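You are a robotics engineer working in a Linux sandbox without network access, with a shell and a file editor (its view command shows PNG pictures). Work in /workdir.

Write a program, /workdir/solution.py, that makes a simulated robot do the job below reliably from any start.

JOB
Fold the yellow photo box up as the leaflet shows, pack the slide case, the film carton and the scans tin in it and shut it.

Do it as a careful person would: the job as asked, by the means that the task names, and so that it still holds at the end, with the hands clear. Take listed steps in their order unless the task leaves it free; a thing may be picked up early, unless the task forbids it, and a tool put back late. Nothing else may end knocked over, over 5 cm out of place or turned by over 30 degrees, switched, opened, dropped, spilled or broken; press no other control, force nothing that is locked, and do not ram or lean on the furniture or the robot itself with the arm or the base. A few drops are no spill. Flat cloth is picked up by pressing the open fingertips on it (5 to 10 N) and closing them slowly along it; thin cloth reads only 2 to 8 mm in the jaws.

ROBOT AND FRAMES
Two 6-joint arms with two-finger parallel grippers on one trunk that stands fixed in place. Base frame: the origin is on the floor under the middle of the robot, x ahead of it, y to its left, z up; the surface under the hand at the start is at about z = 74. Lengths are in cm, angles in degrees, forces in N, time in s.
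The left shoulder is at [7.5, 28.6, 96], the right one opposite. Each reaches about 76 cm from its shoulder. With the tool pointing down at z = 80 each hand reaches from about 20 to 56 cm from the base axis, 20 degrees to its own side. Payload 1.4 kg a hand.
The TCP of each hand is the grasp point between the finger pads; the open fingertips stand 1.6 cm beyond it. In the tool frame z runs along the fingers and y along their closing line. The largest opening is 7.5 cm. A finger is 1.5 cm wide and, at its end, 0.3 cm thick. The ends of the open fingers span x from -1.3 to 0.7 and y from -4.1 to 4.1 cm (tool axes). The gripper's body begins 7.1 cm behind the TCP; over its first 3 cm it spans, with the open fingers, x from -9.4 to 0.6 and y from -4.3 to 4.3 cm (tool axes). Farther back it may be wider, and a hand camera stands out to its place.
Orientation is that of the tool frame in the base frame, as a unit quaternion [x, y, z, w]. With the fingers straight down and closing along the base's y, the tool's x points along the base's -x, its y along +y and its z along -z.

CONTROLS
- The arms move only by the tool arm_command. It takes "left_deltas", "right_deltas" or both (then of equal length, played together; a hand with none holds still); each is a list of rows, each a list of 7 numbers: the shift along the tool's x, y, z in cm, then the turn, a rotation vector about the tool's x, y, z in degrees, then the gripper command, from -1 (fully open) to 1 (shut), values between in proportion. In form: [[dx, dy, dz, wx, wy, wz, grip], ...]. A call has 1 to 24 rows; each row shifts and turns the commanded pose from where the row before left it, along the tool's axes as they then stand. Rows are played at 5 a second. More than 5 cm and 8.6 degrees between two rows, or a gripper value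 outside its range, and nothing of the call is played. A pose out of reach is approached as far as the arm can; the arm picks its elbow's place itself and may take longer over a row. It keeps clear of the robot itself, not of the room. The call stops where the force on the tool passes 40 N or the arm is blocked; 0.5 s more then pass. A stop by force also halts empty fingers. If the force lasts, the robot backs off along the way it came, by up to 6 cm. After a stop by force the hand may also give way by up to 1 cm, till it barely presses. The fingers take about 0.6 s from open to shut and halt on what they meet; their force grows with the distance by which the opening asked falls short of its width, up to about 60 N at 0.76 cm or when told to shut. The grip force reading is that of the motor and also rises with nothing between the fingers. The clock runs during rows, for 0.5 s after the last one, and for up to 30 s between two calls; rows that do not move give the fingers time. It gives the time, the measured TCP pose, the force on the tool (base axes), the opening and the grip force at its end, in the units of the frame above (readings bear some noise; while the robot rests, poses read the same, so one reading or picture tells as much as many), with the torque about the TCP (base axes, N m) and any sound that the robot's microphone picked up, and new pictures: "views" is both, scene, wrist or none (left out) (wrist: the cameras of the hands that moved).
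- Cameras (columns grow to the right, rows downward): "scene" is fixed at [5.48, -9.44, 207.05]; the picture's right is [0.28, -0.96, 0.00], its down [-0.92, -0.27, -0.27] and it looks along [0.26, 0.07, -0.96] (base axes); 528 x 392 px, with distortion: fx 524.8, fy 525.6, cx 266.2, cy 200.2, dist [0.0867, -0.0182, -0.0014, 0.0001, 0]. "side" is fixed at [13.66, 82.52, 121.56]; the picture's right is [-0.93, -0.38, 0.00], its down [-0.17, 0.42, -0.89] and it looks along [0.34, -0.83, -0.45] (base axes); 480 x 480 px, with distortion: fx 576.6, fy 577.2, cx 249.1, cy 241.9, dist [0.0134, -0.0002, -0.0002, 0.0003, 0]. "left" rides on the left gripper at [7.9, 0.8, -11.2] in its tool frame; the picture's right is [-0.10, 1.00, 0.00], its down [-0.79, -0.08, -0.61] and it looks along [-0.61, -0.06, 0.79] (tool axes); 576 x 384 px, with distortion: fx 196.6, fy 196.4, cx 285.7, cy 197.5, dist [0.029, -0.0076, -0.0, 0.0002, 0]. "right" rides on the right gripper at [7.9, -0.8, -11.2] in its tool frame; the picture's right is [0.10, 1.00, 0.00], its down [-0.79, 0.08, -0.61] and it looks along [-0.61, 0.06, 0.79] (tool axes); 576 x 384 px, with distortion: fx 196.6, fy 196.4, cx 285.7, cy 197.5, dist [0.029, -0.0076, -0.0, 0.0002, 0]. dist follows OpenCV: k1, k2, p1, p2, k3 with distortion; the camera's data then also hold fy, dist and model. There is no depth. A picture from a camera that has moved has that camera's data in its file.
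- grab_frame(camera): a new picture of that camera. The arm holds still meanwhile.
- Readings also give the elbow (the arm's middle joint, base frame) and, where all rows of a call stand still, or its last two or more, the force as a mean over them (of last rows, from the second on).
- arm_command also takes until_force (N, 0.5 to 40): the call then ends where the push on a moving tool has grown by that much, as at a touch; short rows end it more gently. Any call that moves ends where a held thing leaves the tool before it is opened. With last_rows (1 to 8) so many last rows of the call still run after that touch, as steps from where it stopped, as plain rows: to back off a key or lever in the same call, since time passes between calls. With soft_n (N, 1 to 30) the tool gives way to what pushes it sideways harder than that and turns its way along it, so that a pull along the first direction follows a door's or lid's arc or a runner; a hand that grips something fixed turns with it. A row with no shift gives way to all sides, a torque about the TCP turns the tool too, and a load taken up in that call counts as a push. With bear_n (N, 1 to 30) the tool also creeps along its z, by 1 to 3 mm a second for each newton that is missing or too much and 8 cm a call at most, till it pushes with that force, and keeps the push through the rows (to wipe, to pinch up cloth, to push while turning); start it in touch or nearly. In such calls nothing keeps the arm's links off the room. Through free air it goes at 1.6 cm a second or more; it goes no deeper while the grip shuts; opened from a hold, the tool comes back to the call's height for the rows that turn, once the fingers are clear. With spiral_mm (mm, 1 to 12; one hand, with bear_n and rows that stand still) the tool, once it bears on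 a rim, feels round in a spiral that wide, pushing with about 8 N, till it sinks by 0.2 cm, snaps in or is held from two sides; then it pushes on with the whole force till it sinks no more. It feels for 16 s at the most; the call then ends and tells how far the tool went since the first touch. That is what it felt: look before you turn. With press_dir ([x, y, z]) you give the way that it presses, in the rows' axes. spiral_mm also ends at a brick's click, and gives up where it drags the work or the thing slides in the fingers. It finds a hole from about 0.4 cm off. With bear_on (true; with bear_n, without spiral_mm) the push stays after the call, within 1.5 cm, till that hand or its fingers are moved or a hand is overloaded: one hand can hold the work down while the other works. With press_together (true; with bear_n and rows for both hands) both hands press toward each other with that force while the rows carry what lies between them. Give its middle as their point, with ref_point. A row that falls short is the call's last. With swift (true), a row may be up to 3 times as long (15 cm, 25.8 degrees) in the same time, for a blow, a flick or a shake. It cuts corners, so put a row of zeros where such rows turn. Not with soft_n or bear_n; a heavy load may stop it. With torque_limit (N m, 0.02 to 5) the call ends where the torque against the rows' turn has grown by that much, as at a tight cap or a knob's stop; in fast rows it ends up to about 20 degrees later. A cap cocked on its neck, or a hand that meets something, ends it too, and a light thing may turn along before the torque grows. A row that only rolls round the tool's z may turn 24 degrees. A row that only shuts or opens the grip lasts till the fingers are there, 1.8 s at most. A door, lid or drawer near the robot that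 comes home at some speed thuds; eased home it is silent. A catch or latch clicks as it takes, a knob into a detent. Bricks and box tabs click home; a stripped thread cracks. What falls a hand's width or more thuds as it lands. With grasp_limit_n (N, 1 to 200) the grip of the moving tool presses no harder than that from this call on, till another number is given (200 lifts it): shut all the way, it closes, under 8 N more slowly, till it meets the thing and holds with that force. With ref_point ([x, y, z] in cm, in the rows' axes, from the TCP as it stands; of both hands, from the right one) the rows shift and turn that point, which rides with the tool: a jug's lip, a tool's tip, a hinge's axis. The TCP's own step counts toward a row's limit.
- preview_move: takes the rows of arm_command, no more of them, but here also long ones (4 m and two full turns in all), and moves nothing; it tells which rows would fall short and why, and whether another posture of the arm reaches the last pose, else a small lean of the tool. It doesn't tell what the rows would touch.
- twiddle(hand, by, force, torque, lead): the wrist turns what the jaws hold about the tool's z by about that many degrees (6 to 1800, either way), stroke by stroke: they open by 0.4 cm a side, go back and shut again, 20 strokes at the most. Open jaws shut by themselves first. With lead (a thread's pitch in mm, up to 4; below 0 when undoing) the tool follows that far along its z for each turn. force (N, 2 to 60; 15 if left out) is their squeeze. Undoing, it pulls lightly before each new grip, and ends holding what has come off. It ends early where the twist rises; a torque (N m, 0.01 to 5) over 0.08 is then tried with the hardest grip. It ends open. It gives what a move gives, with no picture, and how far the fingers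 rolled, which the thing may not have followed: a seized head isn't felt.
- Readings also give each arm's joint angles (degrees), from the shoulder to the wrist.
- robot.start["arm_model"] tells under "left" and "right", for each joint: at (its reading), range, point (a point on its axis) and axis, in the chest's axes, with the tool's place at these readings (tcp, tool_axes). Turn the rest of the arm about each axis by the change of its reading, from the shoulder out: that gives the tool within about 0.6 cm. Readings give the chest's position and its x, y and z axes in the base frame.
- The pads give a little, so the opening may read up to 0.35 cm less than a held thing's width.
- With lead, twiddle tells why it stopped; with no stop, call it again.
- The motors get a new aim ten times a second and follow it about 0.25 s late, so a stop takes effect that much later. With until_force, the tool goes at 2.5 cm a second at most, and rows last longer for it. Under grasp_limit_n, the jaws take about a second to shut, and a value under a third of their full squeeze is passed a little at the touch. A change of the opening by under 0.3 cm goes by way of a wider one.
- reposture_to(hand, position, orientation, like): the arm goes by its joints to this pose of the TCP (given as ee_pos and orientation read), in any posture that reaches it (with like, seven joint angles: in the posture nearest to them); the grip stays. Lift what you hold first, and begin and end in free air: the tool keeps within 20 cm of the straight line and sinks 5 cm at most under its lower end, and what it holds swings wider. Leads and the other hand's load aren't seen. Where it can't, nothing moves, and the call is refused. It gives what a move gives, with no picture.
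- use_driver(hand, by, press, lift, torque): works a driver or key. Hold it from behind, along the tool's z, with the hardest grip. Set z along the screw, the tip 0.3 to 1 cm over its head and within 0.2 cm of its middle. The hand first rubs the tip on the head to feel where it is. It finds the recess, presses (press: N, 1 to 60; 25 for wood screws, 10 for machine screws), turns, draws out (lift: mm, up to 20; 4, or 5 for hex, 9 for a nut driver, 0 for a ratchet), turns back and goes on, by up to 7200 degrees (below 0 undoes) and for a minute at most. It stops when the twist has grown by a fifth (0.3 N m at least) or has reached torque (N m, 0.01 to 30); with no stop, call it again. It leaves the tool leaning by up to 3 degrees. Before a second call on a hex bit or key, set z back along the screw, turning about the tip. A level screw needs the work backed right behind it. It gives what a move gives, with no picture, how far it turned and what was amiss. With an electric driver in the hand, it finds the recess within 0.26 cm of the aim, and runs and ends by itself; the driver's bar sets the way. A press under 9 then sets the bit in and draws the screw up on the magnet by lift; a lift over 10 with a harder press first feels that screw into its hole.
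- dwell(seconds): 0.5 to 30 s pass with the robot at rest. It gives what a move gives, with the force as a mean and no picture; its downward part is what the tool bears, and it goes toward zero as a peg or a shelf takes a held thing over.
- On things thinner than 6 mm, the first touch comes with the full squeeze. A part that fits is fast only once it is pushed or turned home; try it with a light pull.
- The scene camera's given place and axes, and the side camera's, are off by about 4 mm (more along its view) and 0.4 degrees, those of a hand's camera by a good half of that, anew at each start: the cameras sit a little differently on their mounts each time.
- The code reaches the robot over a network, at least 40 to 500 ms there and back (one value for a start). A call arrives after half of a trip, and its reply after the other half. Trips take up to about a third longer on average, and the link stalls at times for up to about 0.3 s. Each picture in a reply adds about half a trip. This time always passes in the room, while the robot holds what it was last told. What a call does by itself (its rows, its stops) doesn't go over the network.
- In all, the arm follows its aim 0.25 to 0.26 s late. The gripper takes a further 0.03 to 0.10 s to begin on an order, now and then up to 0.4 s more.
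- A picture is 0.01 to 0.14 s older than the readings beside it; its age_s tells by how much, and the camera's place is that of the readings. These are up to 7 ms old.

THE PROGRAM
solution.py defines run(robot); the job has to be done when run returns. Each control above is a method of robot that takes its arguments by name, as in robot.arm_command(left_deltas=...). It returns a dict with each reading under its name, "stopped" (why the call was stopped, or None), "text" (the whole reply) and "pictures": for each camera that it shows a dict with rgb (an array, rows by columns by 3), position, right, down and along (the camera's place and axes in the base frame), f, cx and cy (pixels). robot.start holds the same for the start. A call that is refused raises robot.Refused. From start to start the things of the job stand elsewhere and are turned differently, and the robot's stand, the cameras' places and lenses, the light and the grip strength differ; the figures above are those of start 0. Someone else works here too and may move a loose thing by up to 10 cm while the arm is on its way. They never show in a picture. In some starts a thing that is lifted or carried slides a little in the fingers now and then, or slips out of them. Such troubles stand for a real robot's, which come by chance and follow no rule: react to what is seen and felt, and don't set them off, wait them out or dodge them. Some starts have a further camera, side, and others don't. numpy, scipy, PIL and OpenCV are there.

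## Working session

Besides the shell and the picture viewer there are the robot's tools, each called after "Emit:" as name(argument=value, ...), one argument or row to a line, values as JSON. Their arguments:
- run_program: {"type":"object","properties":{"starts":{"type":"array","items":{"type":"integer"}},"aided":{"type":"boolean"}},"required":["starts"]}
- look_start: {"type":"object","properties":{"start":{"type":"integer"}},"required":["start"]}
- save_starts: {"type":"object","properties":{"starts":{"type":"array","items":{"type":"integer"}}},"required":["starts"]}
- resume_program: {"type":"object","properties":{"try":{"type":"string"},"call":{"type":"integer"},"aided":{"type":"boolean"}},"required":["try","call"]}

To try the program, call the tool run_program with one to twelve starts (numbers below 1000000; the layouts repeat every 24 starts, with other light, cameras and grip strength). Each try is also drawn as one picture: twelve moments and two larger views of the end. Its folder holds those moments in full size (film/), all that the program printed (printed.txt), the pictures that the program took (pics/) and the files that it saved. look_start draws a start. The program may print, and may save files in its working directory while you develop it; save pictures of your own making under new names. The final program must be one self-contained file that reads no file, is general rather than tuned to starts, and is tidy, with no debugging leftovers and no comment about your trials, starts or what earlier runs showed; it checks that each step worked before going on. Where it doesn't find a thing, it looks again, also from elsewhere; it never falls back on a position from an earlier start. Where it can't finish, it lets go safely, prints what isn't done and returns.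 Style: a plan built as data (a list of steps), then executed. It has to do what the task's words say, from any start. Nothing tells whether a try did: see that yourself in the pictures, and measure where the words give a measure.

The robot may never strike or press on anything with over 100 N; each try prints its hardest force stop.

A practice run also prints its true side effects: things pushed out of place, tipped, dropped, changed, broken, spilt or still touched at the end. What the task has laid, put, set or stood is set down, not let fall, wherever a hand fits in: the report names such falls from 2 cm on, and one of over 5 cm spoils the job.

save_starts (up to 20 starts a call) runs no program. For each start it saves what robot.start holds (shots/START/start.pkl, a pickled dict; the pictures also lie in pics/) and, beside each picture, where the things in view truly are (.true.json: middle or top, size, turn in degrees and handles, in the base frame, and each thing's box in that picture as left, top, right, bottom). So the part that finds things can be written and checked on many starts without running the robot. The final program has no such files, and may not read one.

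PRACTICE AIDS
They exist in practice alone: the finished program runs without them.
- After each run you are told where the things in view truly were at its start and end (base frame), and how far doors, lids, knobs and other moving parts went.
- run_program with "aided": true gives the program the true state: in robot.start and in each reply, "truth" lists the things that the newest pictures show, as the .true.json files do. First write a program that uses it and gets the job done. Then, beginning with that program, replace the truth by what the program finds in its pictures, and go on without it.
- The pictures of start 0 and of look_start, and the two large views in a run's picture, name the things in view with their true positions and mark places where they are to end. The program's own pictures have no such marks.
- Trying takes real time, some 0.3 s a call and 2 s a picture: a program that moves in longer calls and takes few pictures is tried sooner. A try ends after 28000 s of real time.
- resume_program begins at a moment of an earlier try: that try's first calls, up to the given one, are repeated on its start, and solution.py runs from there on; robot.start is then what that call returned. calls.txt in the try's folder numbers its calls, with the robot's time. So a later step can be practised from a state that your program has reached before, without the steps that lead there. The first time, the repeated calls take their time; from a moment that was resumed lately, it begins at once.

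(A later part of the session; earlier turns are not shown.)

```bash
cd /workdir; cat src/d_vision.py
```

```text
# ---------------------------------------------------------------- seeing
TABLE = 74.0
HINGES = [name for name in PANELS if name != 'base']


def camera_axes(picture):
    return Rotation.from_matrix(np.array([picture['right'], picture['down'], picture['along']]).T).as_matrix()


class View:
    """A picture, with the joint angles of the arm that took it."""

    def __init__(self, name, picture, mount):
        self.name, self.picture = name, picture
        self.pose = np.array(picture['position'], float), camera_axes(picture)
        if mount:
            R = self.pose[1] @ mount[1].T
            self.joints = joints_for(name, self.pose[0] - R @ mount[0], R)[0]
        self.rgb = picture['rgb'].astype(np.float32)
        red, green, blue = np.moveaxis(self.rgb, -1, 0)
        self.light = (red + green + blue) / 3
        self.tint = green - blue
        self.yellow = np.clip((self.tint / (3 * self.light + 20) - 0.12) / 0.12, 0, 1) * (red > 0.9 * green)
        self.clear = np.ones(self.light.shape, np.float32)
        self.eye, self.axes = self.pose

    def local(self, points):
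        return (points - self.eye) @ self.axes

    def project(self, local):
        """Pixels of points given in the camera's axes; NaN where it cannot see them."""
        c = self.picture
        k1, k2, p1, p2, k3 = c['dist']
        depth = np.where(local[..., 2] > 0.4 * norm(local), local[..., 2], np.nan)
        x, y = local[..., 0] / depth, local[..., 1] / depth
        r = x * x + y * y
        s = 1 + r * (k1 + r * (k2 + r * k3))
        return np.stack([c['cx'] + c['f'] * (x * s + 2 * p1 * x * y + p2 * (r + 2 * x * x)),
                         c['cy'] + c['fy'] * (y * s + 2 * p2 * x * y + p1 * (r + 2 * y * y))], -1)

    def rays(self, pixels):
        c = self.picture
        K = np.array([[c['f'], 0, c['cx']], [0, c['fy'], c['cy']], [0, 0, 1]])
        flat = cv2.undistortPoints(np.asarray(pixels, float).reshape(-1, 1, 2), K, np.array(c['dist'], float))
        return unit(np.c_[flat[:, 0], np.ones(len(flat))])

    def sample(self, image, local):
        """The image's values at points given in the camera's axes; NaN outside it."""
        pixels = np.nan_to_num(self.project(local), nan=-9.0)
        return map_coordinates(image, [pixels[..., 1], pixels[..., 0]], order=1, cval=np.nan, output=np.float32)

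    def hide(self, centres, radii):
        """Marks what these spheres may cover as not clear."""
        local = self.local(centres)
        ahead = (norm(local) > radii + 3) & (local[:, 2] > 0)
        height, width = self.clear.shape
        rays = self.rays(np.stack(np.meshgrid(np.arange(2, width, 4), np.arange(2, height, 4)), -1))
        covered = (rays @ local[ahead].T > np.sqrt(norm(local[ahead]) ** 2 - radii[ahead] ** 2)).any(1)
        self.clear *= 1 - cv2.resize(covered.reshape(-1, len(range(2, width, 4))).astype(np.float32), (width, height))


class Belief:
    """Gaussian estimate of the box (place, hinge angles) and of the errors of arms and cameras."""

    def __init__(self, start):
        self.slots, mean, spread = {}, [], []
        parts = [('box', [0] * 3, [50] * 3)] + [(name, [0], [0.2]) for name in HINGES]
        for hand in HANDS:
            parts += [((hand, 'joints'), [0, 0, 0, -1, 0, 0], [0.7, 0.8, 1.0, 2.5, 1.5, 2.0]),
                      ((hand, 'stand'), [0, 0, 0, 0, -0.8, 0], [0.3, 0.3, 0.3, 0.5, 0.5, 0.2]),
                      ((hand, 'mount'), [0] * 6, [0.2] * 3 + [0.25] * 3), ((hand, 'play'), [0] * 6, [1] * 6)]
        parts += [(('scene', 'mount'), [0] * 6, [0.5] * 3 + [0.4] * 3), (('scene', 'play'), [0] * 6, [1] * 6)]
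        for key, value, sigma in parts:
            self.slots[key] = np.arange(len(mean), len(mean) + len(value))
            mean += value
            spread += sigma
        self.x, self.cov = np.array(mean, float), np.diag(np.square(spread))
        self.mounts = {'scene': None}
        for hand in HANDS:
            R = Rotation.from_quat(start[hand + '_orientation']).as_matrix()
            picture = start['pictures'][hand]
            self.mounts[hand] = R.T @ np.subtract(picture['position'], start[hand + '_ee_pos']), R.T @ camera_axes(picture)

    def __getitem__(self, key):
        return self.x[self.slots[key]]

    def expect(self, key, value=None, spread=None):
        """Sets a part of the estimate and forgets how it depended on the rest."""
        i = self.slots[key]
        if value is not None:
            self.x[i] = value
        if spread is not None:
            self.cov[i], self.cov[:, i] = 0, 0
            self.cov[i, i] = np.square(spread)

    def loosen(self, key, spread):
        i = self.slots[key]
        self.cov[i, i] += np.square(spread)

    def angles(self):
        return {name: float(self[name][0]) for name in HINGES}

    def box(self):
        x, y, yaw = self['box']
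        return np.array([x, y, TABLE]), turn(Z, yaw)

    def true_pose(self, hand, q):
        """Where the tool truly is when its joints read q."""
        p, R = tool_pose(hand, q + self[hand, 'joints'])
        stand, play = self[hand, 'stand'], self[hand, 'play']
        lean = turn(stand[3:])
        return (p - TABLE * Z) @ lean.T + TABLE * Z + stand[:3] + play[:3], turn(play[3:]) @ lean @ R

    def reading_for(self, hand, p, R):
        """What the joints read when the tool truly is at this pose."""
        stand, play = self[hand, 'stand'], self[hand, 'play']
        lean = turn(stand[3:])
        q, _ = joints_for(hand, (p - TABLE * Z - stand[:3] - play[:3]) @ lean + TABLE * Z, lean.T @ turn(-play[3:]) @ R)
        return q - self[hand, 'joints']

    def camera(self, view):
        mount = self[view.name, 'mount']
        if view.name == 'scene':
            mount = mount + self['scene', 'play']
            return view.pose[0] + mount[:3], turn(mount[3:]) @ view.pose[1]
        p, R = self.true_pose(view.name, view.joints)
        offset, axes = self.mounts[view.name]
        return p + R @ (offset + mount[:3]), R @ turn(mount[3:]) @ axes

    def camera_in_box(self, view):
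        (eye, axes), (p, R) = self.camera(view), self.box()
        return (eye - p) @ R, R.T @ axes

    def camera_rates(self, view):
        """How the camera shifts and turns in the box frame as each part of the estimate grows."""
        eye, axes = self.camera_in_box(view)
        shifts, spins = np.zeros((2, len(self.x), 3))
        for key, slot in self.slots.items():
            for i in slot if key == 'box' or key[0] == view.name else ():
                self.x[i] += 0.01
                moved = self.camera_in_box(view)
                self.x[i] -= 0.01
                shifts[i], spins[i] = (moved[0] - eye) / 0.01, np.radians(rotvec(moved[1] @ axes.T)) / 0.01
        return shifts, spins

    def outline(self, view):
        """The card's edges as the view should show them.

        Gives their points, the outward direction across each (one pixel long), whether card lies
        behind it, and how many pixels it moves outward as each part of the estimate grows.
        """
        poses = panel_poses(self.angles())
        eye, axes = self.camera_in_box(view)
        points = card_points(poses, 'rim')
        owner = np.concatenate([[name] * len(panel.rim) for name, panel in PANELS.items()])
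        outward = np.vstack([panel.rim_normals @ poses[name][1].T for name, panel in PANELS.items()])
        upward = np.array([poses[name][1][:, 2] for name in owner])
        across = unit(np.cross(np.cross(upward, outward), points - eye))
        across *= np.sign((across * outward).sum(1))[:, None]
        points = points + upward * np.sign((across * upward).sum(1))[:, None] * CARD / 2
        distance = norm(points - eye)
        pixel = (distance / view.picture['f'])[:, None]
        behind = card_depth(poses, eye, unit(points + across * 0.06 - eye))
        free = (behind > distance + 0.7) & (card_depth(poses, eye, unit(points - eye)) > distance - 0.7)
        backed = np.isfinite(card_depth(poses, eye, unit(points + across * pixel * 3 - eye)))
        free &= backed == np.isfinite(behind)
        local = (points - eye) @ axes
        free &= view.sample(view.clear, local) > 0.9
        shifts, spins = self.camera_rates(view)
        rates = -across @ shifts.T - np.cross(points - eye, across) @ spins.T
        for name in PANELS:
            mine, hinge = owner == name, name
            while hinge != 'base':
                p, R = poses[hinge]
                arm = points[mine] - p - R @ PANELS[hinge].hinge
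                rates[mine, self.slots[hinge][0]] = np.radians(np.cross(arm, across[mine]) @ R @ PANELS[hinge].axis)
                hinge = PANELS[hinge].parent
        return local[free], (across * pixel @ axes)[free], backed[free], (rates / pixel)[free], owner[free]

    def fit(self, view):
        """Updates the estimate from the card's edges; gives the share of them that was found."""
        self.expect((view.name, 'play'), 0, [0.15] * 3 + [0.1 if view.name == 'scene' else 0.35] * 3)
        prior, stiffness, cov = self.x.copy(), np.linalg.inv(self.cov), self.cov
        for widest in (30, 22, 14, 9, 6, 4, 3):
            local, across, backed, rates, owner = self.outline(view)
            if len(local) < 30:
                break
            reach = np.clip(3 * np.sqrt(((rates @ self.cov) * rates).sum(1)), 3, widest)
            offset, found = find_edges(view, local, across, backed, reach, widest)
            step = np.zeros(len(prior))
            for scale in (2, 1, 0.5, 0.5):
                miss = offset - rates @ step
                weight = found / (1 + (miss / (scale * reach)) ** 2) ** 2 / (0.8 * reach) ** 2
                information = stiffness + rates.T @ (rates * weight[:, None])
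                step = np.linalg.solve(information, rates.T @ (weight * offset) + stiffness @ (prior - self.x))
            self.x += step
            cov = np.linalg.inv(information)
        else:
            good = found & (abs(miss) < 2)
            share = good[~backed].sum() / max((~backed).sum(), 40)
            self.seen = {name: (int(good[owner == name].sum()), int((owner == name).sum())) for name in PANELS}
            if share > 0.5:
                self.cov = cov
                return share
        self.x = prior
        return 0.0


def find_edges(view, local, across, backed, reach, widest):
    """For each expected edge point: how many pixels outward it truly lies, and whether it was found."""
    steps = np.arange(-widest - 3, widest + 3.1, 0.5)
    line = local[:, None] + across[:, None] * steps[:, None]
    yellow, tint, light = (view.sample(image, line) for image in (view.yellow, view.tint, view.light))
    windows = np.lib.stride_tricks.sliding_window_view(np.stack([yellow, tint, light]), 13, axis=-1)
    inner, outer = windows[..., :6].mean(-1), windows[..., 7:].mean(-1)
    shade = np.minimum(abs(inner[2] - outer[2]) / (inner[2] + outer[2] + 10) * 12, 1.2) * np.minimum(inner[0], outer[0])
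    score = np.nan_to_num(np.where(backed[:, None], shade, inner[0] - outer[0]))
    away = abs(steps[6:-6]) / reach[:, None]
    best = np.where(away > 1, -1, score - 0.2 * away).argmax(1)
    rows = np.arange(len(best))
    profile = np.nan_to_num(np.where(backed[:, None], windows[2][rows, best], windows[1][rows, best]))
    drop = profile[:, :1] - profile[:, -1:]
    inside = np.clip((profile - profile[:, -1:]) / np.where(abs(drop) < 1, 1, drop), 0, 1)
    return steps[best] + 0.5 * (inside.sum(1) - 0.5), score[rows, best] > 0.45


def best_place(looks, points, weights, middle, span, step):
    """The place (x, y, yaw) at which the weighted points collect the most from the (view, image) pairs."""
    score = 0.0
    for _ in range(3):
        xs, ys, yaws = (m + np.arange(-s, s + 1e-6, d) for m, s, d in zip(middle, span, step))
        spots = np.stack(np.meshgrid(xs, ys, TABLE, indexing='ij'), -1).reshape(-1, 1, 3)
        scores = np.array([sum(np.nan_to_num(view.sample(image, view.local(spots + points @ turn(Z, yaw).T))) @ weights
                               for view, image in looks) for yaw in yaws])
        i, j = np.unravel_index(scores.argmax(), scores.shape)
        middle, span, step, score = np.r_[spots[j, 0, :2], yaws[i]], np.array(step), np.array(step) / 3, scores[i, j]
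    return middle, score / abs(weights).sum()


def find_box(views, angles, middle, span):
    """Rough place of the box, folded to these angles, and how well it matches."""
    poses = panel_poses(angles)
    card = card_points(poses, 'face')[::9]
    grid = np.stack(np.meshgrid(np.arange(-18, 19, 2.0), np.arange(-23, 36, 2.0), 0), -1).reshape(-1, 3)
    apart = cKDTree(card_points(poses, 'face')[:, :2]).query(grid[:, :2])[0]
    ring = grid[(apart > 1.2) & (apart < 3.5)]
    looks = [(view, (2 * view.yellow - 1) * view.clear) for view in views]
    return best_place(looks, np.vstack([card, ring]), np.r_[np.ones(len(card)), -np.ones(len(ring))], middle, span, (2.5, 2.5, 8))


def leaflet_face(across, up):
    """Points on the leaflet's face, from the middle of its foot."""
    across, up = np.broadcast_arrays(across, up)
    return np.stack([14.4 * up, across, 26.5 * up], -1).reshape(-1, 3)


def find_leaflet(views):
    across, up = np.linspace(-20, 20, 15), np.linspace(0.03, 0.96, 10)
    face = leaflet_face(across[:, None], up)
    foot = leaflet_face(across, 0)
    ring = np.vstack([foot - 1.2 * X, foot - 2.5 * X, leaflet_face(across, 1.05), leaflet_face(22.2, up), leaflet_face(-22.2, up)])
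    looks = []
    for view in views:
        green = view.rgb[..., 1]
        if (view.yellow > 0.9).sum() > 500:
            bright = (green / np.percentile(green[view.yellow > 0.9], 60) - 0.85) / 0.12
            looks.append((view, np.clip(bright, -1, 1) * view.clear))
    weights = np.r_[np.ones(len(face)), -2 * np.ones(len(ring))]
    return best_place(looks, np.vstack([face, ring]), weights, (60, 15, 0), (27, 36, 56), (3, 3, 8))
```

```bash
cd /workdir; cat src/e_arms.py src/f_plan.py
```

```text
# ---------------------------------------------------------------- moving
JOINT_LAG = np.array([0.05, 0.2, 0.15, 0.7, 0.7, 1.2])   # how far friction holds a joint back


class Failed(Exception):
    """A step did not work out."""


class Arms:
    """Moves the hands to true poses, allowing for the soft joints."""

    def __init__(self, robot, belief):
        self.robot, self.belief, self.reading = robot, belief, robot.start
        self.aim = {hand: self.read(hand) for hand in HANDS}
        self.opening = {hand: min(self.gap(hand), OPEN) for hand in HANDS}
        self.goal = {hand: self.joints(hand) for hand in HANDS}
        self.trim = {hand: np.zeros(6) for hand in HANDS}

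    def read(self, hand):
        return (np.array(self.reading[hand + '_ee_pos'], float),
                Rotation.from_quat(self.reading[hand + '_orientation']).as_matrix())

    def joints(self, hand):
        return joints_for(hand, *self.read(hand))[0]

    def pose(self, hand):
        return self.belief.true_pose(hand, self.joints(hand))

    def gap(self, hand):
        return self.reading[hand + '_finger_gap']

    def force(self, hand):
        return np.array(self.reading[hand + '_contact_force'], float)

    def spheres(self, hand):
        return arm_spheres(hand, joints_for(hand, *self.pose(hand))[0], self.gap(hand))

    def grip_value(self, gap):
        return float(np.clip(1 - 2 * gap / OPEN, -1, 1))

    def send(self, hand, rows, **options):
        """Plays rows; gives the reason if they were stopped."""
        for i in range(0, len(rows), 24):
            self.reading = self.robot.arm_command(**{hand + '_deltas': rows[i:i + 24]}, **options)
            if self.reading['stopped'] or 'out of reach' in self.reading['text']:
                self.aim[hand], self.goal[hand] = self.read(hand), self.joints(hand)
                return self.reading['stopped'] or 'out of reach'
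        return None

    def follow(self, hand, ps, Rs, gaps=None, pushes=None, points=None, speed=8.0, spin=35.0, rest=0, **options):
        """Moves through true poses, leaning into the given pushes (N) at the given points."""
        ps, Rs, rows = np.reshape(ps, (-1, 3)), np.reshape(Rs, (-1, 3, 3)), []
        gaps = np.broadcast_to(self.opening[hand] if gaps is None else gaps, len(ps))
        for i, goal in enumerate(self.belief.reading_for(hand, ps, Rs)):
            q = goal + self.trim[hand] + JOINT_LAG * np.tanh((goal - self.goal[hand]) / 0.7)
            if pushes is not None:
                pivots, axes, _ = chain(hand, goal)
                lever = np.reshape(points, (-1, 3))[i] - ps[i] + pivots[6] - pivots[:6]
                q = q + np.degrees((np.cross(lever / 100, np.reshape(pushes, (-1, 3))[i]) * axes).sum(1) / STIFFNESS)
            (p0, R0), (p1, R1) = self.aim[hand], tool_pose(hand, np.clip(q, JOINT_RANGE[:, 0] + 0.5, JOINT_RANGE[:, 1] - 0.5))
            w = rotvec(R0.T @ R1)
            count = int(max(norm(p1 - p0) / speed, norm(w) / spin, abs(gaps[i] - self.opening[hand]) / 10) * 5) + 1
            for k in range(count):
                gap = self.opening[hand] + (gaps[i] - self.opening[hand]) * (k + 1) / count
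                rows.append([*((p1 - p0) @ R0 @ turn(w, k / count) / count).tolist(), *(w / count).tolist(), self.grip_value(gap)])
            self.aim[hand], self.goal[hand], self.opening[hand] = (p1, R1), goal, float(gaps[i])
        return self.send(hand, rows + [[0.0] * 6 + rows[-1][6:]] * rest, **options)

    def grip(self, hand, gap, rows=1, **options):
        self.opening[hand] = gap
        return self.send(hand, [[0.0] * 6 + [self.grip_value(gap)]] * rows, **options)

    def shift(self, hand, way, gap=None, speed=10.0, **options):
        """Shifts the aim by a vector, whatever the hand touches."""
        count = int(norm(way) / speed * 5) + 1
        self.opening[hand] = self.opening[hand] if gap is None else gap
        p, R = self.aim[hand]
        self.aim[hand] = p + way, R
        self.goal[hand] = self.goal[hand] + joints_for(hand, p + way, R)[0] - joints_for(hand, p, R)[0]
        return self.send(hand, [[*(way @ R / count).tolist(), 0.0, 0.0, 0.0, self.grip_value(self.opening[hand])]] * count, **options)

    def settle(self, hand, p, R, gap=None, within=0.2):
        """Goes to a pose in free air and corrects what the joints fall short by."""
        self.follow(hand, p, R, gap, rest=1)
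        for _ in range(2):
            if norm(self.pose(hand)[0] - p) < within:
                break
            miss = self.goal[hand] - self.joints(hand)
            q = joints_for(hand, *self.aim[hand])[0] + miss
            self.trim[hand], kept = q - self.goal[hand], self.trim[hand]
            self.follow(hand, p, R, rest=1)
            self.trim[hand] = kept

    def swing(self, hand, q):
        """Goes by the joints to the posture q."""
        p, R = tool_pose(hand, q)
        self.reading = self.robot.reposture_to(hand=hand, position=p.tolist(),
                                               orientation=Rotation.from_matrix(R).as_quat().tolist())
        self.aim[hand], self.goal[hand] = (p, R), q

    def bear(self, hand, newtons):
        """Presses straight down, and goes on pressing while the other hand works."""
        down = (-Z @ self.aim[hand][1]).tolist()
        stopped = self.grip(hand, self.opening[hand], rows=7, bear_n=newtons, press_dir=down, bear_on=True)
        self.aim[hand], self.goal[hand] = self.read(hand), self.joints(hand)
        return stopped


# ---------------------------------------------------------------- choosing how to stand the hands
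DOWN = np.diag([-1.0, 1.0, -1.0])
INNER, MIDDLE, OUTER = -1, 0, 1
PARK = {hand: joints_for(hand, np.array([25, 43.0 * s, 97]), DOWN)[0] for hand, s in HANDS.items()}


def grid(*axes):
    return np.stack(np.meshgrid(*axes, indexing='ij'), -1).reshape(-1, len(axes)).astype(float)


class Stroke:
    """Turns ways about a hinge into tool poses.

    A way is (along, out, up, roll, gap, finger): the place of the inner or outer fingertip, or of
    the point between them, from the hinge; how far the wrist leans in over the hinge; the opening.
    A stance is (shift along the hinge, lean along it, extra roll, 1 if the tool is turned round).
    """

    def __init__(self, origin, out, hand=None, stance=None):
        self.origin, self.hand, self.stance = np.array([*origin[:2], 0.0]), hand, stance
        self.axes = np.column_stack([np.cross(out, Z), out, Z])

    def poses(self, box, ways, stance=None):
        """Tool positions, orientations and the fingertip's places in the room."""
        shift, lean, roll, flip = np.moveaxis((self.stance if stance is None else stance)[..., None], -2, 0)
        ways = np.atleast_2d(ways)
        axes = box[1] @ self.axes
        R = axes @ turn(X, ways[:, 3] + roll) @ turn(Y, lean) @ DOWN
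        tips = box[0] + box[1] @ self.origin + (ways[:, :3] + shift[..., None] * X) @ axes.T
        p = tips - apply(R, TIP * Z + (ways[:, 4] * ways[:, 5] / 2)[:, None] * Y)
        return p, R @ turn(Z, 180 * flip), tips

    def way_of(self, box, pose, gap, finger):
        """The way that the tool is at."""
        axes, R = box[1] @ self.axes, pose[1] @ turn(Z, 180 * self.stance[3])
        tip = (pose[0] + R @ [0, gap * finger / 2, TIP] - box[0] - box[1] @ self.origin) @ axes - self.stance[0] * X
        closing = R[:, 1] @ axes
        return np.array([*tip, heading(closing[1:]) - self.stance[2], gap, finger])


class Room:
    """What the arms have to keep clear of."""

    def __init__(self, points):
        self.tree = cKDTree(points)

    def gap(self, spheres):
        near = self.tree.query(spheres, distance_upper_bound=9)[0]
        body = slice(0, len(ARM_SHAPE))
        above = (spheres[..., body, 2] - RADII[body] - TABLE).min(-1)
        return np.minimum(np.minimum((near - RADII).min(-1), above), np.minimum(trunk_gap(spheres) - 0.7, 5))


def posture_costs(hand, p, R, gaps, room):
    """Joints, spheres and a cost for each of several ways through the same number of poses."""
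    q, margin = joints_for(hand, p, R)
    margin = margin.min(1)
    cost, spheres = np.full(len(q), np.inf), np.zeros(q.shape[:2] + (len(RADII), 3))
    fit = margin > 7
    if fit.any():
        spheres[fit] = arm_spheres(hand, q[fit], gaps)
        clear = room.gap(spheres[fit]).min(1)
        cost[fit] = np.where(clear > 0.5, (np.maximum(16 - margin[fit], 0) / 5) ** 2 + np.maximum(2 - clear, 0) ** 2, np.inf)
    return spheres, cost


def hold_options(hand, box, spots, room):
    """Poses in which the shut fingertips press on one of the spots (x, y, cost), the cheapest first."""
    tilts = np.vstack([[0, 0], grid([14, 26, 36], np.arange(0, 360, 45))])
    options = grid(np.arange(len(spots)), np.arange(len(tilts)), np.arange(0, 360, 30)).astype(int)
    spot, (tilt, way) = spots[options[:, 0]], tilts[options[:, 1]].T
    R = turn(np.c_[cosd(way), sind(way), 0 * way], tilt) @ turn(Z, options[:, 2]) @ DOWN
    tips = box[0] + np.c_[spot[:, :2], np.full(len(spot), CARD)] @ box[1].T
    p = tips - R @ (TIP * Z)
    slant = np.degrees(np.arccos(unit(R @ (TCP + TIP * Z)) @ -Z))
    usable = (joints_for(hand, p, R)[1] > 7) & (slant < 38)
    p, R = p[usable], R[usable]
    spheres, cost = posture_costs(hand, p[:, None], R[:, None], 0.0, room)
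    cost += (spot[:, 2] + (slant / 22) ** 2 + (tilt / 35) ** 2)[usable]
    order = np.argsort(cost)[:np.isfinite(cost).sum()]
    return cost[order], p[order], R[order], spheres[order, 0]


def choose(stroke, ways, stances, box, room, spots=None, hold_room=None):
    """Picks the hand and stance for a stroke and, given spots, a pose for the other hand to hold the card.

    Gives (cost, hand, stance, the working arm's spheres, holding pose).
    """
    p, R, _ = stroke.poses(box, ways, stances)
    best = (np.inf, None, None, None, None)
    for hand in HANDS:
        spheres, cost = posture_costs(hand, p, R, ways[:, 4], room)
        cost += ((stances[:, :3] / [5, 22, 14]) ** 2).sum(1)
        holds = None
        for i in np.argsort(cost)[:14]:
            if cost[i] >= best[0]:
                break
            if spots is None:
                best = (cost[i], hand, stances[i], spheres[i], None)
                break
            holds = holds or hold_options(OTHER[hand], box, spots, hold_room)
            for first in range(0, len(holds[0]), 150):
                if cost[i] + holds[0][first] >= best[0]:
                    break
                part = slice(first, first + 150)
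                clear = arms_gap(holds[3][part], spheres[i, ::2])
                total = cost[i] + holds[0][part] + np.where(clear > 2, np.maximum(4 - clear, 0) ** 2 / 2, np.inf)
                j = total.argmin()
                if total[j] < best[0]:
                    best = (total[j], hand, stances[i], spheres[i], (holds[1][first + j], holds[2][first + j]))
    return best


# ---------------------------------------------------------------- the ways of the fingers
def polar(radius, angle, outside=0.0):
    """(out, up) of a point on a panel folded to this angle, or so far outside its middle plane."""
    return np.array([radius * cosd(angle) + outside * sind(angle), CARD / 2 + radius * sind(angle) - outside * cosd(angle)])


def lift_ways(width):
    """One fingertip bears on the card at the crease; the other takes the flat panel's edge up."""
    gap = min(width + 1.7, OPEN)
    return np.array([[0, -0.7, 6, -4, gap, INNER], [0, -0.7, CARD, -4, gap, INNER], [0, 0, CARD, 20, width, INNER],
                     [0, 0, CARD, 42, width, INNER], [0, -1, 4, 42, gap, INNER]])


def push_way(width, angle):
    """The outer pad has the panel's edge; past the upright its tip presses on the panel."""
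    roll, overlap = np.interp(angle, [20, 140], [-14, 6]), np.interp(angle, [40, 90], [1.0, 1.4])
    lying = max(angle - 90, roll)
    out, up = polar(width, angle, CARD / 2) + overlap * np.array([sind(lying), -cosd(lying)])
    return np.array([0, out, max(up, 0.55), roll, 5.5, OUTER])


def push_ways(width, start, end):
    first = push_way(width, start) + [0, 1.0, 0, 0, 0, 0]
    angles = np.linspace(start, end, int((end - start) / 18) + 2)
    return np.array([first + [0, 0, 5, 0, 0, 0], first] + [push_way(width, angle) for angle in angles])


def ear_ways(side, end):
    """The inner finger takes the ear round while the outer one backs the side wall."""
    ways = [[end * 11.2, *polar(height, side, 2.0), side - 90, 0, INNER] for height in (9, 3.2)]
    for angle, outer in ((5, 0.8), (45, 1.0), (90, 1.2), (125, 1.2), (150, 1.0), (168, 0.5)):
        inner = -4 * sind(angle) + np.interp(angle, [60, 130], [0.6, -0.3])
        ways.append([end * (7.33 + 4 * cosd(angle)), *polar(3.2, side, inner), side - 90, outer - inner, INNER])
    return np.array(ways + [[end * 3.4, *polar(height, side, 0), side - 90, 5, MIDDLE] for height in (3.2, 8)])


FRONT_WAYS = np.array([
    [0, 12.6, 6.0, -42, 0, INNER], [0, 12.6, 0.8, -42, 0, INNER], [0, 10.8, 0.9, -42, 0, INNER],
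    [0, 9.0, 1.7, -42, 0, INNER], [0, 7.5, 3.4, -42, 0, INNER], [0, 5.6, 5.7, -36, 0, INNER],
    [0, 3.0, 7.3, -30, 0, INNER], [0, 0.5, 7.9, -24, 4.5, INNER], [0, -2.0, 7.5, -18, 4.5, INNER],
    [0, -3.2, 5.9, -10, 4.5, INNER], [0, -3.2, 4.2, -4, 3.9, INNER], [0, -2.3, 2.9, 0, 2.8, INNER],
    [0, -1.5, 1.6, 0, 1.8, INNER], [0, -0.3, 8.0, 0, 4, MIDDLE]])
```

```bash
cd /workdir; cat src/g_job.py dev/aid.py dev/tap.py dev/x2.py dry.py
```

```text
# ---------------------------------------------------------------- the job
class Job:
    def __init__(self, robot):
        self.robot = robot
        self.belief = Belief(robot.start)
        self.arms = Arms(robot, self.belief)
        self.leaflet, self.things, self.holding = None, {}, None

    # ----- looking
    def view(self, name):
        view = View(name, self.robot.grab_frame(camera=name)['pictures'][name], self.belief.mounts[name])
        self.belief.expect((name, 'play'), 0)
        view.eye, view.axes = self.belief.camera(view)
        for hand in HANDS:
            view.hide(self.arms.spheres(hand), RADII + (0.6 if hand == name else 1.5))
            if hand != name:
                pivots = chain(hand, self.arms.joints(hand))[0]
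                view.hide(np.vstack([np.linspace(pivots[i], pivots[i + 1], 7) for i in (1, 2)]), np.full(14, 6.5))
        return view

    def look(self, name):
        """Brings the estimate of the box up to date from one camera."""
        view = self.view(name)
        if not self.belief.fit(view):
            place, _ = find_box([view], self.belief.angles(), self.belief['box'], (12.5, 12.5, 32))
            self.belief.expect('box', place, [1.2, 1.2, 4])
            if not self.belief.fit(view):
                raise Failed('the box is not where it was')
        return view

    def room(self, skip=()):
        p, R = self.belief.box()
        poses = panel_poses(self.belief.angles())
        names = [name for name in PANELS if name not in skip]
        card = np.vstack([card_points(poses, part, names) for part in ('face', 'rim')])
        leaflet = leaflet_face(np.linspace(-22, 22, 30)[:, None], np.linspace(0, 1.03, 20)) - X
        points = [p + card[card[:, 2] > 0.9] @ R.T, leaflet @ turn(Z, self.leaflet[2]).T + [*self.leaflet[:2], TABLE]]
        return Room(np.vstack(points + [thing.points() for thing in self.things.values()]))

    # ----- getting about
    def travel(self, hand, q):
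        """Takes the arm to a posture, by a detour where the straight way is not clear."""
        room, other, start = self.room(), self.arms.spheres(OTHER[hand]), self.arms.joints(hand)

        def raised(joints, height):
            p, R = tool_pose(hand, joints)
            return joints_for(hand, p + height * Z, R)[0]

        def clearance(route):
            ways = np.vstack([np.linspace(a, b, 12) for a, b in zip(route, route[1:])])
            spheres = arm_spheres(hand, joints_for(hand, *self.belief.true_pose(hand, ways))[0], self.arms.gap(hand))
            gaps = np.minimum(np.minimum(room.gap(spheres), arms_gap(spheres, other) - 1), spheres[..., 2].min(1) - TABLE - 1)
            return (gaps - np.minimum(np.interp(np.arange(len(gaps)), [0, 4, len(gaps) - 5, len(gaps) - 1],
                                                [gaps[0] - 0.3, 2, 2, gaps[-1] - 0.3]), 2)).min()

        ups = [(raised(start, height), raised(q, height)) for height in (5, 10)]
        detours = [[]] + [way for a, b in ups for way in ([(a + b) / 2], [a], [b], [a, b])] + [[PARK[hand]], [ups[0][0], PARK[hand], ups[0][1]]]
        routes = [[start, *detour, q] for detour in detours if all(joints_for(hand, *tool_pose(hand, v))[1] > 1 for v in detour)]
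        for posture in max(routes, key=lambda route: min(clearance(route), 0) - 0.01 * len(route))[1:]:
            self.arms.swing(hand, posture)

    def go(self, hand, p, R):
        self.belief.expect((hand, 'play'), 0)
        self.travel(hand, self.belief.reading_for(hand, p, R))

    def park(self, hand):
        if abs(self.arms.joints(hand) - PARK[hand]).max() > 5:
            self.travel(hand, PARK[hand])

    def make_way(self, hand, spheres):
        """Parks the hand if it is near where the other arm is going to be."""
        if arms_gap(self.arms.spheres(hand), spheres) < 6:
            self.park(hand)

    def hold(self, hand, p, R):
        """Pins the card to the table with the shut fingertips."""
        self.make_way(OTHER[hand], arm_spheres(hand, joints_for(hand, p + np.outer([0, 7], Z), R)[0], 0.0))
        self.arms.grip(hand, 0.0, grasp_limit_n=20)
        self.go(hand, p + 7 * Z, R)
        self.arms.follow(hand, [p + Z, p], [R, R], speed=12)
        self.holding = hand
        if self.arms.bear(hand, 17):
            raise Failed('could not hold the card down')

    def let_go(self):
        if self.holding:
            hand, self.holding = self.holding, None
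            self.arms.shift(hand, 9 * Z, speed=15)

    def take_stance(self, stroke, ways, shifts, rolls, skip, spots=None):
        """Plans a stroke, sets the holding hand and brings the working hand over its start."""
        stances = grid(shifts, [-36, -27, -18, -9, 0, 9, 18, 27, 36], rolls, [0, 1])
        cost, hand, stance, spheres, hold = choose(stroke, ways, stances, self.belief.box(), self.room(skip), spots, self.room())
        if hand is None:
            raise Failed('out of reach')
        stroke.hand, stroke.stance = hand, stance
        if hold:
            self.hold(OTHER[hand], *hold)
        else:
            self.make_way(OTHER[hand], spheres)
        p, R, _ = stroke.poses(self.belief.box(), ways[0])
        self.go(hand, p[0], R[0])
        self.arms.grip(hand, ways[0, 4], rows=3, grasp_limit_n=30)
        self.look(hand)

    def trace(self, stroke, ways, pushes=None, gaps=None, **options):
        """Takes the fingers through ways; pushes are (along, out, up) in N."""
        box, ways = self.belief.box(), np.atleast_2d(ways)
        p, R, tips = stroke.poses(box, ways)
        if pushes is not None:
            pushes = np.broadcast_to(pushes, tips.shape) @ (box[1] @ stroke.axes).T
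        return self.arms.follow(stroke.hand, p, R, ways[:, 4] if gaps is None else gaps, pushes, tips, **options)

    def approach(self, stroke, way):
        p, R, _ = stroke.poses(self.belief.box(), way)
        self.arms.settle(stroke.hand, p[0], R[0], way[4])

    def way(self, stroke, finger):
        return stroke.way_of(self.belief.box(), self.arms.pose(stroke.hand), self.arms.gap(stroke.hand), finger)

    # ----- folding
    def lift(self, name):
        """Breaks a flat panel's crease, so that its edge stands off the table."""
        panel = PANELS[name]
        width = panel.width + (PANELS['inner wall'].width if name == 'wall top' else 0)
        stroke, ways = Stroke(panel.hinge, panel.out), lift_ways(width)
        self.take_stance(stroke, ways, [-1.5, 0, 1.5] if 'side' not in name else [-4, -2, 0, 2, 4], [0], [name])
        hand = stroke.hand
        self.approach(stroke, ways[1] + [0, 0, 1, 0, 0, 0])
        middle = ways[1] + [0, ways[1, 4] / 2, -CARD, 0, 0, 1]
        self.trace(stroke, middle, [0, 0, -20], speed=3, rest=1)
        self.arms.grip(hand, 0.0, rows=5, grasp_limit_n=14)
        for roll in (4, 14, 28, 42):
            way = self.way(stroke, INNER)
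            if way[4] < width - 1:
                break
            way[3] = roll
            self.trace(stroke, way, [0, 0, -17], gaps=0.0, spin=15)
        way = self.way(stroke, INNER)
        self.trace(stroke, way, gaps=0.0)
        self.trace(stroke, [way + [0, 0, 0.5, 0, 0, 0], ways[4]], gaps=ways[4, 4])
        self.belief.loosen('box', [0.7, 0.7, 2])
        self.belief.expect(name, 17, 6)

    def push(self, name, target):
        """Folds a lifted panel far over, so that it springs back to about upright."""
        panel = PANELS[name]
        stroke = Stroke(panel.hinge, panel.out)
        if panel.parent == 'base':
            spots = np.c_[grid([-4.5, 0, 4.5], [-6, -3, 0, 3, 6]), np.zeros(15)]
        else:
            spots = np.c_[grid([-5, 0, 5], [15, 18, 21, 24]), np.zeros(12)]
        self.take_stance(stroke, push_ways(panel.width, self.belief[name][0], target),
                         [-5, -2.5, 0, 2.5, 5] if 'side' in name else [-1.5, 0, 1.5], [-16, -8, 0, 8],
                         [n for n in PANELS if name in (n, PANELS[n].parent)], spots)
        start = self.belief[name][0]
        self.approach(stroke, push_ways(panel.width, start, target)[1])
        angles = np.r_[np.arange(start, 110, 12), 115]
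        pushes = [[0, *(-4 * (polar(0, a, 1) - polar(0, a)) - [4 * cosd(min(a, 90)) ** 2, 0])] for a in angles]
        for part in np.array_split(np.arange(len(angles)), 3):
            self.trace(stroke, [push_way(panel.width, a) for a in angles[part]], np.array(pushes)[part], speed=4)
        force = 4.5
        for _ in range(6):
            way = self.way(stroke, OUTER)
            radius = norm(way[1:3] - [0, CARD / 2])
            angle = heading(way[1:3] - [0, CARD / 2]) + np.degrees(CARD / 2 / radius)
            if angle > target - 3:
                break
            goal = min(angle + 22, target)
            way = push_way(panel.width, goal)
            way[1:3] = polar(np.clip(radius, 2.5, panel.width - 1), goal, CARD / 2)
            self.trace(stroke, way, [0, *(-force * (polar(0, goal, 1) - polar(0, goal)))], speed=3, rest=1)
            force += 1
        back = [push_way(panel.width, a) for a in (120, 95, 70)]
        self.trace(stroke, back + [back[-1] + [0, 0.5, 5, 0, 0, 0]])
        self.let_go()
        self.belief.loosen('box', [0.4, 0.4, 1.5])
        self.belief.expect(name, 0.6 * target - 7, 7)

    def tuck(self, name):
        """Turns an ear in, nearly onto its side wall, so that it springs back to a right angle."""
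        side = PANELS[PANELS[name].parent]
        stroke, end = Stroke(side.hinge, side.out), PANELS[name].out @ side.axis
        spots = np.c_[grid([-4.5, 0, 4.5], [-5, 0, 5, 10]), np.tile([0, 0, 0, 0.5], 3)] * [1, -PANELS[name].out[1], 1]
        ways = ear_ways(self.belief[PANELS[name].parent][0], end)
        self.take_stance(stroke, ways, [0], [-10, 0, 10, 20], [name, PANELS[name].parent], spots)
        ways = ear_ways(self.belief[PANELS[name].parent][0], end)
        self.approach(stroke, ways[1])
        for part in (ways[2:4], ways[4:6], ways[6:8]):
            self.trace(stroke, part, speed=5, rest=1)
        self.trace(stroke, ways[8:])
        self.let_go()
        self.belief.loosen('box', [0.4, 0.4, 1.5])
        self.belief.expect(name, 90, 8)

    def roll_front(self):
        """Raises the front wall, rolls its top and the inner wall over the ears and presses the tabs home."""
        wall = PANELS['front wall']
        stroke = Stroke(wall.hinge, wall.out)
        spots = np.c_[grid([-4, 0, 4], [1, 3, 5]), np.tile([0, 0.2, 0.6], 3)]
        skip = ['front wall', 'wall top', 'inner wall', 'left front ear', 'right front ear']
        self.take_stance(stroke, FRONT_WAYS, [-1.5, 0, 1.5], [-8, 0, 8], skip, spots)
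        self.approach(stroke, FRONT_WAYS[1])
        for way in FRONT_WAYS[2:-1]:
            self.trace(stroke, way, speed=4)
        self.arms.grip(stroke.hand, 0.0, rows=5, grasp_limit_n=30)
        self.arms.grip(stroke.hand, 4.0, rows=2)
        self.trace(stroke, FRONT_WAYS[-1])
        self.let_go()
        self.belief.loosen('box', [0.4, 0.4, 1.5])
        for name in skip + ['left side', 'right side']:
            self.belief.expect(name, 90, 3)


class DevThing:
    def __init__(s,t): s.t=t
    def points(s):
        t=s.t; return grid(*[np.linspace(-v/2,v/2,5) for v in t['size']])@turn(Z,t['yaw']).T+t['centre']
def devjob(robot):
    tap=Tap(robot); 
    if STATE is not None:
        import base64,zlib
        st=pickle.loads(zlib.decompress(base64.b64decode(STATE))); tap.n=st['n']; tap.T={**st['T'],**tap.T}
        job=Job.__new__(Job); job.__dict__.update(st['job']); job.robot=tap; job.belief=Belief.__new__(Belief); job.belief.__dict__.update(st['belief'])
        job.arms=Arms.__new__(Arms); job.arms.__dict__.update(st['arms'],robot=tap,belief=job.belief,reading=tap.start if 'left_ee_pos' in tap.start else tap.dwell(seconds=.5)); job.things={}
        for n,t in st['things'].items():
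            K=DevThing if 't' in t else Thing; job.things[n]=K.__new__(K); job.things[n].__dict__.update(t)
    else: job=Job(tap)
    job.stroke=None
    def hook(name,k,r):
        B=job.belief; txt=''
        if 'left_ee_pos' in r:
            h=k.get('hand') or ('left' if 'left_deltas' in k else 'right'); p,R=B.box()
            q=joints_for(h,np.array(r[h+'_ee_pos']),Rotation.from_quat(r[h+'_orientation']).as_matrix())[0]; P,Q=B.true_pose(h,q); g=r[h+'_finger_gap']; F=np.array(r[h+'_contact_force'])@R; s=job.stroke
            if name=='reposture_to' and not r['stopped']: return
            if s is not None and s.hand==h: a=s.way_of((p,R),(P,Q),g,-1); b=s.way_of((p,R),(P,Q),g,1); txt=f'a{a[0]:.1f} I{f1(a[1:3])} O{f1(b[1:3])} r{a[3]:.0f} F{f1(F@s.axes)}'
            else: txt=f2((P+Q@[0,0,TIP]-p)@R)+' F'+f1(F)
            txt=h[0]+' '+txt+f' g{g:.1f}'+(f" {r[h+'_grip_force']:.0f}N" if r[h+'_grip_force']>2 else '')
            extra=[l for l in r['text'].split('\n') if not l.startswith(('left_','right_','time_s','chest','left joints','right joints','stops so far')) and 'as much as was asked' not in l]
            if extra and ('bear_n' not in k or r['stopped']): txt+=' !'+' | '.join(extra)[:200]
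            log(tap.n,txt,tap.changes())
    tap.hook=hook
    return tap,job
def _wrap():
    ts,lk,ft=Job.take_stance,Job.look,Belief.fit
    def take_stance(s,stroke,*a,**k):
        s.stroke=stroke; return ts(s,stroke,*a,**k)
    ch=choose
    def choose2(*a,**k):
        t=_time.time(); r=ch(*a,**k); log('  plan %.1f'%r[0],r[1],r[2],r[4] and (f1((r[4][0]-a[3][0])@a[3][1]),f2(r[4][1][:,2]@a[3][1])),'%.1fs'%(_time.time()-t)); return r
    globals()['choose']=choose2
    def look(s,name):
        B=s.belief; b0=B['box'].copy(); a0=B.angles(); v=lk(s,name); T=s.robot.T; a=B.angles()
        log(s.robot.n,'look',name,'moved',f1(B['box']-b0),'play',f1(B[name,'play']),sum(v[0] for v in B.seen.values()),*[f"{SHORT[n]}:{a0[n]:.0f}>{a[n]:.0f}({T[n]['now']:.0f})" for n in a if n in T and (abs(a[n]-T[n]['now'])>2.5 or abs(a[n]-a0[n])>2)],s.robot.changes())
        if AID:
            for n in a:
                if n in T: B.expect(n,T[n]['now'],1)
        return v
    Job.take_stance,Job.look=take_stance,look
_wrap(); AID=True
def dump(job,tag):
    st=dict(belief=job.belief.__dict__,arms={k:v for k,v in job.arms.__dict__.items() if k not in('robot','belief','reading')},job={k:v for k,v in job.__dict__.items() if k not in('robot','belief','arms','things','stroke')},things={n:t.__dict__ for n,t in job.things.items()},T=job.robot.T,n=job.robot.n)
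    open(f'state_{job.robot.n}_{tag.replace(" ","_")}.pkl','wb').write(pickle.dumps(st)); job.robot.save()
def devsurvey(job):
    tap=job.robot
    for h in HANDS: job.arms.swing(h,PARK[h])
    v=job.view('scene'); place,sc=find_box([v],job.belief.angles(),(40,10,0),(22,30,56)); job.belief.expect('box',place,[1,1,2]); job.look('scene'); job.leaflet,s2=find_leaflet([v]); log('box',job.belief['box'],sc,'leaflet',job.leaflet,s2)
    job.things={n:DevThing(tap.T[n]) for n in ('slide case','film carton','scans tin') if n in tap.T}
def devrun(job,steps):
    import traceback
    tap=job.robot
    try:
        for st in steps:
            log('==',*st,'t=',job.arms.reading['time_s']); getattr(job,st[0])(*st[1:]); job.stroke=None
            if AID:
                for n in HINGES:
                    if n in tap.T: job.belief.expect(n,tap.T[n]['now'],3)
            dump(job,'_'.join(map(str,st)))
    except Exception: log(traceback.format_exc()[-900:])
    finally: tap.save()
STATE=None

# ======== development tap (not part of the final program)
import pickle,time as _time
np.set_printoptions(suppress=True,precision=2,linewidth=200)
LOG=open('log.txt','w')
def log(*a): print(*a,file=LOG,flush=True)
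SHORT={'left side':'LS','right side':'RS','left front ear':'LFE','right front ear':'RFE','left back ear':'LBE','right back ear':'RBE','front wall':'FW','wall top':'WT','inner wall':'IW','back wall':'BW','lid':'LID','flap':'FLAP','left wing':'LW','right wing':'RW'}
def things(r):
    t=r.get('truth') or []
    if isinstance(t,dict): t=t['things']
    return {x['name'].replace('yellow photo box ','').replace('lid wing','wing').replace('lid flap','flap'):x for x in t}
def f1(v): return '['+' '.join(f'{x:.1f}' for x in v)+']'
def f2(v): return '['+' '.join(f'{x:.2f}' for x in v)+']'
class Tap:
    def __init__(s,robot):
        s.r=robot; s.start=robot.start; s.Refused=robot.Refused; s.n=0; s.rec=[]; s.T=things(robot.start); s.shown={}; s.t0=_time.time(); s.hook=None; s.keep(('start',{}),robot.start)
    def keep(s,call,r):
        s.rec.append((call,{k:({c:{a:b for a,b in p.items() if a!='rgb'} for c,p in v.items()} if k=='pictures' else v) for k,v in r.items()}))
        if s.n%10==0: s.save()
    def save(s): pickle.dump(s.rec,open('rec.pkl','wb'))
    def changes(s):
        now={SHORT[n]:f"{s.T[n]['now']:.0f}".replace('-0','0') for n in SHORT if n in s.T}
        b=s.T.get('yellow photo box')
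        if b: now['B']=f"{b['centre'][0]},{b['centre'][1]},{b['yaw']:.0f}"+(f",z{b['centre'][2]}" if abs(b['centre'][2]-74.1)>.15 else '')+(f",t{b['tilt']}" if b['tilt'] else '')
        out=' '.join(f'{k}={v}' for k,v in now.items() if s.shown.get(k,'0')!=v); s.shown=now; return out
    def __getattr__(s,name):
        def call(**k):
            s.n+=1
            try: r=getattr(s.r,name)(**k)
            except s.Refused as e: log(s.n,'REFUSED',name,e); raise
            s.T.update(things(r)); s.keep((name,k),r)
            if s.hook: s.hook(name,k,r)
            return r
        return call
def run(robot):
    tap,job=devjob(robot); devsurvey(job)
    devrun(job,[('lift','wall top'),('lift','left side'),('push','left side',138),('lift','right side'),('push','right side',138),('tuck','left front ear'),('tuck','right front ear')])
# kinematic dry run of solution.py: dry.py START (pictures are the start's, fits are skipped)
import sys,os,runpy,copy
from tr import *
src=open('solution.py').read(); i=int(sys.argv[1]); st=L(i); st['truth']=list(truth(i).values()); TR=truth(i)
os.makedirs('/tmp/dry',exist_ok=True); os.chdir('/tmp/dry'); exec(src)
class Mock:
    Refused=RuntimeError
    def __init__(s): s.start=st; s.s={k:v for k,v in st.items()}; s.s['text']=''; s.s['stopped']=None
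    def out(s): return dict(s.s)
    def arm_command(s,left_deltas=None,right_deltas=None,**k):
        for h,rows in (('left',left_deltas),('right',right_deltas)):
            if not rows: continue
            assert len(rows)<=24
            p=np.array(s.s[h+'_ee_pos']);R=Rotation.from_quat(s.s[h+'_orientation']).as_matrix()
            for r in rows:
                assert norm(np.array(r[:3]))<=5 and norm(np.array(r[3:6]))<=8.6 and abs(r[6])<=1 and all(type(v)==float for v in r),r
                p=p+R@r[:3];R=R@turn(r[3:6])
            s.reposture_to(h,p,Rotation.from_matrix(R).as_quat()); s.s[h+'_finger_gap']=max((1-r[6])*3.75,5 if k.get('grasp_limit_n')==14 else 0); s.s['time_s']+=.5+.2*len(rows)
        return s.out()
    def reposture_to(s,hand,position,orientation):
        s.s[hand+'_ee_pos']=list(position); s.s[hand+'_orientation']=list(orientation); return s.out()
    def grab_frame(s,camera): return s.out()
    def dwell(s,seconds): return s.out()
def fit(s,v): s.seen={}; return 1
Belief.fit=fit; AID=False; dump=lambda *a:0
try: run(Mock()); print('dry ok'); os.system('grep -E "plan|==" log.txt | cut -c1-100 | tail -%s'%(sys.argv[2] if len(sys.argv)>2 else 2))
except Exception as e:
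    import traceback; print(open('log.txt').read()[-300:]); print(''.join(traceback.format_exc().splitlines(True)[-12:]))
```

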